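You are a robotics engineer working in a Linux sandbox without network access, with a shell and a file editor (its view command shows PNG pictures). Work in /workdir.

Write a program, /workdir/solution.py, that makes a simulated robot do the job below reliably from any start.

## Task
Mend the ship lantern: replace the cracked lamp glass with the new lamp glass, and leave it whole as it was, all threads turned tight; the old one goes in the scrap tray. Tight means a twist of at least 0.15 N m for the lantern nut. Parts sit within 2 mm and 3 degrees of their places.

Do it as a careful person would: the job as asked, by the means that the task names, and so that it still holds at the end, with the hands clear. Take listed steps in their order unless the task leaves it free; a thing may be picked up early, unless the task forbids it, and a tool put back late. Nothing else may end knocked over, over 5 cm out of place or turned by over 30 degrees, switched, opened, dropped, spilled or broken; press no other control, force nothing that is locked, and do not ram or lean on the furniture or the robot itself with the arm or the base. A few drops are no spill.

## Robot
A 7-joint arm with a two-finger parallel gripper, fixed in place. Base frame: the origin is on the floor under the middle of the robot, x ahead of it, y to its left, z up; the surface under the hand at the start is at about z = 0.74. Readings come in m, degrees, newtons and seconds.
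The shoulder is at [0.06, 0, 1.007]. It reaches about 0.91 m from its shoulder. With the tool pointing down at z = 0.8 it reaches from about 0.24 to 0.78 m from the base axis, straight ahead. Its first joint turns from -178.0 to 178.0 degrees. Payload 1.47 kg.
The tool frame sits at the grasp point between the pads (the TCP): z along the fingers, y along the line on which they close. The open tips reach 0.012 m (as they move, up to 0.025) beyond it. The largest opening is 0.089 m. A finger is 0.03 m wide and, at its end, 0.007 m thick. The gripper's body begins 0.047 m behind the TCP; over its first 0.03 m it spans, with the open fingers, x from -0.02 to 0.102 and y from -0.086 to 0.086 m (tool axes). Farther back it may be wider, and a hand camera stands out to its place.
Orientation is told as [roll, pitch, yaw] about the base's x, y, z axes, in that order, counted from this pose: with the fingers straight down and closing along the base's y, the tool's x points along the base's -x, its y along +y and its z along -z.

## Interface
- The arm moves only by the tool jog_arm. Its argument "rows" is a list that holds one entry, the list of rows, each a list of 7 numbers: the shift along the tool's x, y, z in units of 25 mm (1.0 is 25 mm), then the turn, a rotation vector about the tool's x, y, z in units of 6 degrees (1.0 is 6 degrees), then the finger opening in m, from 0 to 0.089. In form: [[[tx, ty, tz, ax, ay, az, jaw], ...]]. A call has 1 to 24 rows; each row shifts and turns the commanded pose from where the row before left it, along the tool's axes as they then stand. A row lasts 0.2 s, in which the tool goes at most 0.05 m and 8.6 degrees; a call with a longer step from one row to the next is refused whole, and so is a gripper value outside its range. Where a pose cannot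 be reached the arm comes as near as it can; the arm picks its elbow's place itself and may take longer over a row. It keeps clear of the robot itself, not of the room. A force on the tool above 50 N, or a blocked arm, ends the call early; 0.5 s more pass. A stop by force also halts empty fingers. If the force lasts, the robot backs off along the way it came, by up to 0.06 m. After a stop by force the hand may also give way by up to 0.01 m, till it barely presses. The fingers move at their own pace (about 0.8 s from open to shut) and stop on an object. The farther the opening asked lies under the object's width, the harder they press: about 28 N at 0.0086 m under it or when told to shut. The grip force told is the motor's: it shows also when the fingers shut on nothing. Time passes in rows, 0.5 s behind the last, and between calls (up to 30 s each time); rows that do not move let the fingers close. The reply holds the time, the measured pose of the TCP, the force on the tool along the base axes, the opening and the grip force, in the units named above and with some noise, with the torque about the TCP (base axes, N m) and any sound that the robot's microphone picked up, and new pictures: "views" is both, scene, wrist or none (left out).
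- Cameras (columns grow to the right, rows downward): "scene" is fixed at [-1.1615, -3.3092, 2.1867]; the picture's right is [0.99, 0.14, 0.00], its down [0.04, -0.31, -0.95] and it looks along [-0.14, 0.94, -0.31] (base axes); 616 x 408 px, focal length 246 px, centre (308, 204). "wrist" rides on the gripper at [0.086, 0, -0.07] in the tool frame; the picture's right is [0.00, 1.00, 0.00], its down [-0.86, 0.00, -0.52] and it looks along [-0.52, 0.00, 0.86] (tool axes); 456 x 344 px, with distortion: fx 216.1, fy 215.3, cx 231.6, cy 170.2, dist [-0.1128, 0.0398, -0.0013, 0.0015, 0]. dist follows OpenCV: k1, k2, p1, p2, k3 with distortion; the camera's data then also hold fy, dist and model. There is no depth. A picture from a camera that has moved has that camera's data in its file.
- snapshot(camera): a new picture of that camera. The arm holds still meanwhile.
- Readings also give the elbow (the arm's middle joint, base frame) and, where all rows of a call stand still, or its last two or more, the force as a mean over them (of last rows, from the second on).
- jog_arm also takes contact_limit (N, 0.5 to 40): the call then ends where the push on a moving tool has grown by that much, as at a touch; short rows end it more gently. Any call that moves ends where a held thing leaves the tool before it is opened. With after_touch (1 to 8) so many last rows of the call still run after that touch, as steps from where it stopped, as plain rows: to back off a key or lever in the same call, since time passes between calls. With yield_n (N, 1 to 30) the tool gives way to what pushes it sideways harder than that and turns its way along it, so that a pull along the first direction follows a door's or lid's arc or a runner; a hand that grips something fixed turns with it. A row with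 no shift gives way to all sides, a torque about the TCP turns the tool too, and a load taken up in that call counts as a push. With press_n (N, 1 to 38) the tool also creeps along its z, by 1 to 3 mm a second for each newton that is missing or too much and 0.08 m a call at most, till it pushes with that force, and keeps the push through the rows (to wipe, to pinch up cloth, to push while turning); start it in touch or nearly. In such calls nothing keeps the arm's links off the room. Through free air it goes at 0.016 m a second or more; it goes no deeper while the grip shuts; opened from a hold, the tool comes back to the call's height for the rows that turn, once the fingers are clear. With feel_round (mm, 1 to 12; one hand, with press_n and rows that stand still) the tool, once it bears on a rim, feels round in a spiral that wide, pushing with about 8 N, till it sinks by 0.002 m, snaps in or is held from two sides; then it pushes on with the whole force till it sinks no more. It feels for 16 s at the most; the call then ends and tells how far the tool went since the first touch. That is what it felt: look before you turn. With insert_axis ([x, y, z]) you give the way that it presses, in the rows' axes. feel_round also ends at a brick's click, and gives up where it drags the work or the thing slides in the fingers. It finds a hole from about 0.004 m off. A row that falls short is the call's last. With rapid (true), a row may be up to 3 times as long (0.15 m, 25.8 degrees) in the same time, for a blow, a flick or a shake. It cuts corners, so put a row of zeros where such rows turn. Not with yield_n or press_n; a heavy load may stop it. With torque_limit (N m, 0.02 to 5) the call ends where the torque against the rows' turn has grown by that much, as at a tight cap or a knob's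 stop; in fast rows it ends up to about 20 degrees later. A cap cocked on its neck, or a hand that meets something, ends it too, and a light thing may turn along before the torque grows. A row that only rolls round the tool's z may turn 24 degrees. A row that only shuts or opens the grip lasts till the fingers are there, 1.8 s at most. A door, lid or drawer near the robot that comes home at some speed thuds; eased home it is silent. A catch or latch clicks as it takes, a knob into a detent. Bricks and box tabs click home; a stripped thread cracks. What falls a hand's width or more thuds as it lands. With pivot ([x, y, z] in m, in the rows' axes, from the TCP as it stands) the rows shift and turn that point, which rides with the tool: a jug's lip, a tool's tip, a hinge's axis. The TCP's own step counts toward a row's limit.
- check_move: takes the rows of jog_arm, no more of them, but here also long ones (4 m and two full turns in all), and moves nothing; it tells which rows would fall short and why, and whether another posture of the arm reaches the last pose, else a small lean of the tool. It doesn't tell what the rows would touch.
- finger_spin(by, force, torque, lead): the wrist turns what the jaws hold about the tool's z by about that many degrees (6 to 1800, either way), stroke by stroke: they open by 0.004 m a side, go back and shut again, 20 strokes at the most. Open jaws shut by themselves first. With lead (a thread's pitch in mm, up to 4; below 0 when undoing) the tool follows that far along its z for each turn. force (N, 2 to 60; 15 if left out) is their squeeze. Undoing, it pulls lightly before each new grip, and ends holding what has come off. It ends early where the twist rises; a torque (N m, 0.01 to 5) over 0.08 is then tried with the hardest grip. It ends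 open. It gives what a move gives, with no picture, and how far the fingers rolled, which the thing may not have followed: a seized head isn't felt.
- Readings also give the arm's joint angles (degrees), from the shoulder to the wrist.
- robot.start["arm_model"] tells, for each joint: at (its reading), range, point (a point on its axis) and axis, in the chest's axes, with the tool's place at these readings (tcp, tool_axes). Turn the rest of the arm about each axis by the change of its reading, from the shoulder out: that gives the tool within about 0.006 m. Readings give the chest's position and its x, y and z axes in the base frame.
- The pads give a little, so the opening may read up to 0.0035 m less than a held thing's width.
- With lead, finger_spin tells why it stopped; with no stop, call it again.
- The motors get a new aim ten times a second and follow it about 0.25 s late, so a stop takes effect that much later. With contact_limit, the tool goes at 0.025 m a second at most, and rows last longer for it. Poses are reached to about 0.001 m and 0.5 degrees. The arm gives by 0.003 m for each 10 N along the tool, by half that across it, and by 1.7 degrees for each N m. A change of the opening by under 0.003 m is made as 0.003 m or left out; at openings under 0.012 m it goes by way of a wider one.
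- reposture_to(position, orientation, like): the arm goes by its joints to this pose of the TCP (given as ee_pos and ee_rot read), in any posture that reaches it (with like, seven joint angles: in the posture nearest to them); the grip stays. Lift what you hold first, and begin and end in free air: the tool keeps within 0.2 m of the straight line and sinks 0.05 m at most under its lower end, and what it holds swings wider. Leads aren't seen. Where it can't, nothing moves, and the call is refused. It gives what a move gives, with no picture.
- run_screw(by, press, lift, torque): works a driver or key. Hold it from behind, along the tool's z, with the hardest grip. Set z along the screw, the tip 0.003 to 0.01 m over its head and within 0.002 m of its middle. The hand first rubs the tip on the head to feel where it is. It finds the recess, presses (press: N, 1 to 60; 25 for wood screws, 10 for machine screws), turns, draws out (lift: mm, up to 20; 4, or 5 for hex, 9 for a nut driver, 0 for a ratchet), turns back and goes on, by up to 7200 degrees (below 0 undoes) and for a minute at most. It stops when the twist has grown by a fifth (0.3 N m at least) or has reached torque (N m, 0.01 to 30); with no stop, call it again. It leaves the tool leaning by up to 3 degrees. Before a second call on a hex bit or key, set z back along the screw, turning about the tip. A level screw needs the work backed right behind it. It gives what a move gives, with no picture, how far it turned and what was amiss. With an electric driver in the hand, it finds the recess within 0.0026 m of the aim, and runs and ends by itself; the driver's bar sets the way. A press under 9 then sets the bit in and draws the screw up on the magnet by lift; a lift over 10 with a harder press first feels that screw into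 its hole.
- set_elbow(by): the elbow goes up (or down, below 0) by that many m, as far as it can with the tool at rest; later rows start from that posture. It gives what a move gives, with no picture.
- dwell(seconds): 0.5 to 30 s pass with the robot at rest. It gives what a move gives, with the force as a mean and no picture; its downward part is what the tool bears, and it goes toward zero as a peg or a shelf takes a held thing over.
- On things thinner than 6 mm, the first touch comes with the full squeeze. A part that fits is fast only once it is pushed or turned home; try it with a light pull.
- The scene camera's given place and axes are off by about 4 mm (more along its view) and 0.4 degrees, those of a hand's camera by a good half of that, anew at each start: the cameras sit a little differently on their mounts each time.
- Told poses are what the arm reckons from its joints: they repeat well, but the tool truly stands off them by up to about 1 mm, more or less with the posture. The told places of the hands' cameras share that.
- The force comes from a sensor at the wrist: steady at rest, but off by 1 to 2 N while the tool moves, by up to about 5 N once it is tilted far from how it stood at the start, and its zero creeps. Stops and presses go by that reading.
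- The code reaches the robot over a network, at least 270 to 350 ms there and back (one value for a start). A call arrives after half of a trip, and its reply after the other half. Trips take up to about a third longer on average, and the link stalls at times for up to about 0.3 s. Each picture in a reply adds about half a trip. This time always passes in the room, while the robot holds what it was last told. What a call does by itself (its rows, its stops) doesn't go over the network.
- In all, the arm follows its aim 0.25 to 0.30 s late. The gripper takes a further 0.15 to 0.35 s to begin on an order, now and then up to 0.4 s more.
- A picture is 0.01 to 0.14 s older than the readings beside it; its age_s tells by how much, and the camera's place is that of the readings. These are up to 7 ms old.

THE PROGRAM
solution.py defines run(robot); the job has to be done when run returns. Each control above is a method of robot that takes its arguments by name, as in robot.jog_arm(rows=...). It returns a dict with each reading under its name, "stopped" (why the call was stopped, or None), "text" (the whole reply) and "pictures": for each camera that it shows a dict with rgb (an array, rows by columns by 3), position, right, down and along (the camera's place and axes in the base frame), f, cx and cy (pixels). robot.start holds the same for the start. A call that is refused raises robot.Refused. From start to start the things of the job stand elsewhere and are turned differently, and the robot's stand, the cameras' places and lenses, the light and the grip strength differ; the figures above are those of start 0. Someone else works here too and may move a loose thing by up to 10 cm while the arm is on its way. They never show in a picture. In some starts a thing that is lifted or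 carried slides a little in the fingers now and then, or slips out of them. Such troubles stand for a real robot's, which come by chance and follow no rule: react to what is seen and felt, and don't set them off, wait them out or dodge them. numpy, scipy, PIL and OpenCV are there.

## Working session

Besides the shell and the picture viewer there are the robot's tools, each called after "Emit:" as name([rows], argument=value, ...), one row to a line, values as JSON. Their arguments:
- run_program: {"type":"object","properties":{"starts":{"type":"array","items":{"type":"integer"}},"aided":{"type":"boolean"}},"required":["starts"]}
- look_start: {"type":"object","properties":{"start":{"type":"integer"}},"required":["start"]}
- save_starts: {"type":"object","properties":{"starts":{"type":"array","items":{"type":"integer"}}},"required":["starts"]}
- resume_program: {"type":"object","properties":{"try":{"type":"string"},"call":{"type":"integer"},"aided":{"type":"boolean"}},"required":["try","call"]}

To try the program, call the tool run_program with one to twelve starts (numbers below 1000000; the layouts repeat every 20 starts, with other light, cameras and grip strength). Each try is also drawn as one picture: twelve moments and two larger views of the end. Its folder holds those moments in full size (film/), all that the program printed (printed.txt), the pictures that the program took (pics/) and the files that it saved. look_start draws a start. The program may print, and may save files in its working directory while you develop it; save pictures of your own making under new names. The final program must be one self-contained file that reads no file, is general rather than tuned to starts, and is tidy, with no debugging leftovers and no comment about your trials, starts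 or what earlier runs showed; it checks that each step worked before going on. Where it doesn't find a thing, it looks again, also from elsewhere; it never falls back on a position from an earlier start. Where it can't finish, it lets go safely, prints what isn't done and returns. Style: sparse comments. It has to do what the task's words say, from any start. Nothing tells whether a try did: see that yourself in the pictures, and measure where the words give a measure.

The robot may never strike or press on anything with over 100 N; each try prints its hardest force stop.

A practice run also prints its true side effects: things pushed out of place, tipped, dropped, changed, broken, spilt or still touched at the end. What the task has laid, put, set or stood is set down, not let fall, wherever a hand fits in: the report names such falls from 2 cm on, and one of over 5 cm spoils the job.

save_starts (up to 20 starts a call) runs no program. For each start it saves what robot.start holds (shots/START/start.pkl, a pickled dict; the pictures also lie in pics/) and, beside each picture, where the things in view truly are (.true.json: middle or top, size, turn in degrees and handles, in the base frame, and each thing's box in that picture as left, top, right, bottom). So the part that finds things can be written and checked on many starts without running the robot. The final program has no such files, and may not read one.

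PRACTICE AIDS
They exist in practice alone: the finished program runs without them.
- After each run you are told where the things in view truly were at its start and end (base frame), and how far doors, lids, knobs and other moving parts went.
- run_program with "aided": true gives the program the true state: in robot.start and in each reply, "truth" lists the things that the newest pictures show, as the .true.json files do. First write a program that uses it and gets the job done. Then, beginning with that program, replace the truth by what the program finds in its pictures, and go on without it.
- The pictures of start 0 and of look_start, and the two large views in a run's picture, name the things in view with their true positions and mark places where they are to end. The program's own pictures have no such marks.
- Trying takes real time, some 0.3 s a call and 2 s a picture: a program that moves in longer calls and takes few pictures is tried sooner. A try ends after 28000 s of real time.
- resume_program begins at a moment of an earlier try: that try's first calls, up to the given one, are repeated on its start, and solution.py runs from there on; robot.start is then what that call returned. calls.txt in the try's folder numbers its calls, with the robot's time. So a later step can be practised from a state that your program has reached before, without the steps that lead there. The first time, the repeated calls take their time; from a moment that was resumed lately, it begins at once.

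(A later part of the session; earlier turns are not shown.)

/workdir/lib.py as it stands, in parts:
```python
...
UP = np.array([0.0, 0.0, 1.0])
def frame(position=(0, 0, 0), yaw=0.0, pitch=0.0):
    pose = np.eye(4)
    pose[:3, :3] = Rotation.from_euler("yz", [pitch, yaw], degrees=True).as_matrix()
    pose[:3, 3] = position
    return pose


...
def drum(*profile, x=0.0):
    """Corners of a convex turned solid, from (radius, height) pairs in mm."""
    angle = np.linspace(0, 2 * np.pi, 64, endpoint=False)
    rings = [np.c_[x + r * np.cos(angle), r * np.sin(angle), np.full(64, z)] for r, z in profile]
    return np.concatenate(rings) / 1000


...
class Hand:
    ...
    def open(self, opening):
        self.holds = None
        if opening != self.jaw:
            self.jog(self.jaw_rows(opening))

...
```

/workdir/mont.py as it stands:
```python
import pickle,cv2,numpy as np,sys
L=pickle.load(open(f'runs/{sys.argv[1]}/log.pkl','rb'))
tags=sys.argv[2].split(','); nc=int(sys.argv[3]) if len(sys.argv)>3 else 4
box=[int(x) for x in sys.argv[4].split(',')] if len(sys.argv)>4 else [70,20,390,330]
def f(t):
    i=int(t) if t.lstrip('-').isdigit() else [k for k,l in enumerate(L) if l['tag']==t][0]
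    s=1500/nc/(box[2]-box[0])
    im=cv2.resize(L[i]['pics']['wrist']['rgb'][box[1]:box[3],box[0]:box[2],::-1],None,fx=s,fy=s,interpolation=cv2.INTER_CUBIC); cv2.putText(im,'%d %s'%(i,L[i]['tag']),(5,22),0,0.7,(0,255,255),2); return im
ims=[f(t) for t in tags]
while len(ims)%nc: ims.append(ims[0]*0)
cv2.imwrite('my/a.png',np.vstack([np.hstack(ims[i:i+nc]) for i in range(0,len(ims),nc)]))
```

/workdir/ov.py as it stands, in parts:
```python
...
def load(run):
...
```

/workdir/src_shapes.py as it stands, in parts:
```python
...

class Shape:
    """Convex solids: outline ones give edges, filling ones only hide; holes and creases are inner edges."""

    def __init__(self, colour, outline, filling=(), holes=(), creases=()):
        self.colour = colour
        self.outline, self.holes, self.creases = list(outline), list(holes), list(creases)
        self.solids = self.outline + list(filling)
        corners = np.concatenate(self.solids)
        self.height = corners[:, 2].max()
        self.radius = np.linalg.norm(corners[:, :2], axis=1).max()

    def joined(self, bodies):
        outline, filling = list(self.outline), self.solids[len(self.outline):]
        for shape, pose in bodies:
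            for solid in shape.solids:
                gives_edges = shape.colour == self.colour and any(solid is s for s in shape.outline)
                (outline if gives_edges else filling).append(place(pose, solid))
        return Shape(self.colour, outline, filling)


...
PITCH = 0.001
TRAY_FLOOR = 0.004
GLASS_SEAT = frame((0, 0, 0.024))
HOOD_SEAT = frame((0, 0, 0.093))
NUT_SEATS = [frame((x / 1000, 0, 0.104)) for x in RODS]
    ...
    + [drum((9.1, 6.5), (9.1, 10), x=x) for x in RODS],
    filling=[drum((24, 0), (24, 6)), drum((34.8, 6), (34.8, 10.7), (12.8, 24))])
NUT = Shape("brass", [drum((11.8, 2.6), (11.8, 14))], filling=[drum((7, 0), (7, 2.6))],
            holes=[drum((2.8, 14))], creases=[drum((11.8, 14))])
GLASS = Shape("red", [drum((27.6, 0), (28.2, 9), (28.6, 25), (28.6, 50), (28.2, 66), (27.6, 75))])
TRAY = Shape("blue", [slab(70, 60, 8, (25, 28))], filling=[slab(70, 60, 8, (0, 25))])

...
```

```bash
cd /workdir && mkdir -p old && cp src_*.py old/
python3 - <<'E'
import pickle
s=pickle.load(open('/workdir/shots/3/start.pkl','rb')); m=s['arm_model']
for k,v in m.items(): print(k,v)
E
python3 - <<'E'
s=open('/workdir/src_shapes.py').read()
old=s[s.index("class Shape:"):s.index("    def joined(")]
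new='''def lies(tilts, headings, turns=(0,)):
    return [frame(yaw=h, pitch=t) @ frame(yaw=turn) for t in tilts for h in headings for turn in turns]


class Shape:
    """Convex solids: outline ones give edges, filling ones only hide. Rings are inner edges that face up."""

    def __init__(self, colour, outline, filling=(), rings=(), rests=()):
        self.colour = colour
        self.outline, self.rings, self.rests = list(outline), list(rings), rests
        self.solids = self.outline + list(filling)
        self.corners = np.concatenate(self.solids)
        self.height = self.corners[:, 2].max()
        self.radius = np.linalg.norm(self.corners[:, :2], axis=1).max()
        self.middle = UP * self.height / 2

'''
s=s.replace(old,new)
s=s.replace('''    filling=[drum((24, 0), (24, 6)), drum((34.8, 6), (34.8, 10.7), (12.8, 24))])''','''    filling=[drum((24, 0), (24, 6)), drum((34.8, 6), (34.8, 10.7), (12.8, 24))],
    rests=lies([0], range(0, 180, 10)) + lies([25], range(0, 360, 45), range(0, 180, 30))
    + lies([115], range(0, 360, 20), (65, 90, 115)))''')
old=s[s.index('NUT = Shape('):s.index('TRAY = Shape(')]
new='''NUT = Shape("brass", [drum((11.8, 2.6), (11.8, 14)), drum((7, 0), (7, 2.6))], rings=[drum((2.8, 14)), drum((11.8, 14))],
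            rests=lies([0, 180], [0]) + lies([90], range(0, 360, 30)))
GLASS = Shape("red", [drum((27.6, 0), (28.2, 9), (28.6, 25), (28.6, 50), (28.2, 66), (27.6, 75))],
              rests=lies([0], [0]) + lies([25, 65], range(0, 360, 30)) + lies([90], range(0, 180, 15)))
'''
s=s.replace(old,new)
s=s.replace("TRAY_FLOOR = 0.004\n","TRAY_FLOOR = 0.004\nBASE_TOP = 0.0233\n")
open('/workdir/src_shapes.py','w').write(s)
E
python3 mont.py 016_start20 7,8,9,10,11,12,13,14 4 130,100,330,300; grep PIC runs/016_start20/log.txt | cut -d' ' -f3,4 | tr '\n' ';'
```

```text
at [-22.73, -11.5, -21.86, 104.04, -4.28, 86.67, 136.03]
range [[-175.0, 175.0], [-116.0, 118.0], [-175.0, 175.0], [-3.0, 181.0], [-175.0, 175.0], [-95.0, 178.0], [-175.0, 175.0]]
point [[0.06, 0.0, 0.0], [0.06, 0.0, 0.0], [0.0061, 0.0226, 0.2871], [0.0426, -0.0139, 0.2968], [0.2881, -0.2585, 0.354], [0.2881, -0.2585, 0.354], [0.3427, -0.3112, 0.257]]
axis [[0.0, 0.0, 1.0], [0.3864, 0.9223, 0.0], [-0.1839, 0.077, 0.9799], [0.6951, 0.715, 0.0742], [0.7188, -0.6928, -0.0583], [0.6939, 0.72, -0.0002], [-0.0003, 0.0, -1.0]]
slides [False, False, False, False, False, False, False]
tcp [0.3427, -0.3112, 0.1072]
tool_axes [[-1.0, -0.0004, 0.0003], [-0.0004, 1.0, 0.0], [-0.0003, 0.0, -1.0]]
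1 overview<find<survey;2 calibrate;3 calibrate;4 calibrate;5 calibrate;6 sight_lantern<unscrew<remove_nut;7 straddle<unscrew<remove_nut;8 lift<remove_nut;9 set_down<park<remove_nut;10 park<remove_nut;11 sight_lantern<unscrew<remove_nut;12 straddle<unscrew<remove_nut;13 lift<remove_nut;14 set_down<park<remove_nut;15 park<remove_nut;16 sight_lantern<remove_hood;17 sight_lantern<remove_hood;18 pick_up<remove_hood;19 lift<pick_up<remove_hood;20 set_down<park<remove_hood;21 park<remove_hood;22 overview<find<scrap_old_glass;23 sight_lantern<scrap_old_glass;24 pick_up<scrap_old_glass;25 lift<pick_up<scrap_old_glass;26 set_down<scrap_old_glass;27 sight_lantern<fit_new_glass;28 sight_lantern<fit_new_glass;29 pick_up<fit_new_glass;30 lift<pick_up<fit_new_glass;31 check_lantern_and_grip<insert<fit_new_glass;32 sight_lantern<fit_hood;33 sight_lantern<fit_hood;34 pick_up<fit_hood;35 lift<pick_up<fit_hood;36 check_lantern_and_grip<insert<fit_hood;37 sight_lantern<fit_nut;38 sight_lantern<fit_nut;39 pick_up<fit_nut;40 lift<pick_up<fit_nut;41 check_lantern_and_grip<insert<fit_nut;42 sight_lantern<fit_nut;43 sight_lantern<fit_nut;44 pick_up<fit_nut;45 lift<pick_up<fit_nut;46 check_lantern_and_grip<insert<fit_nut;47 overview;
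```

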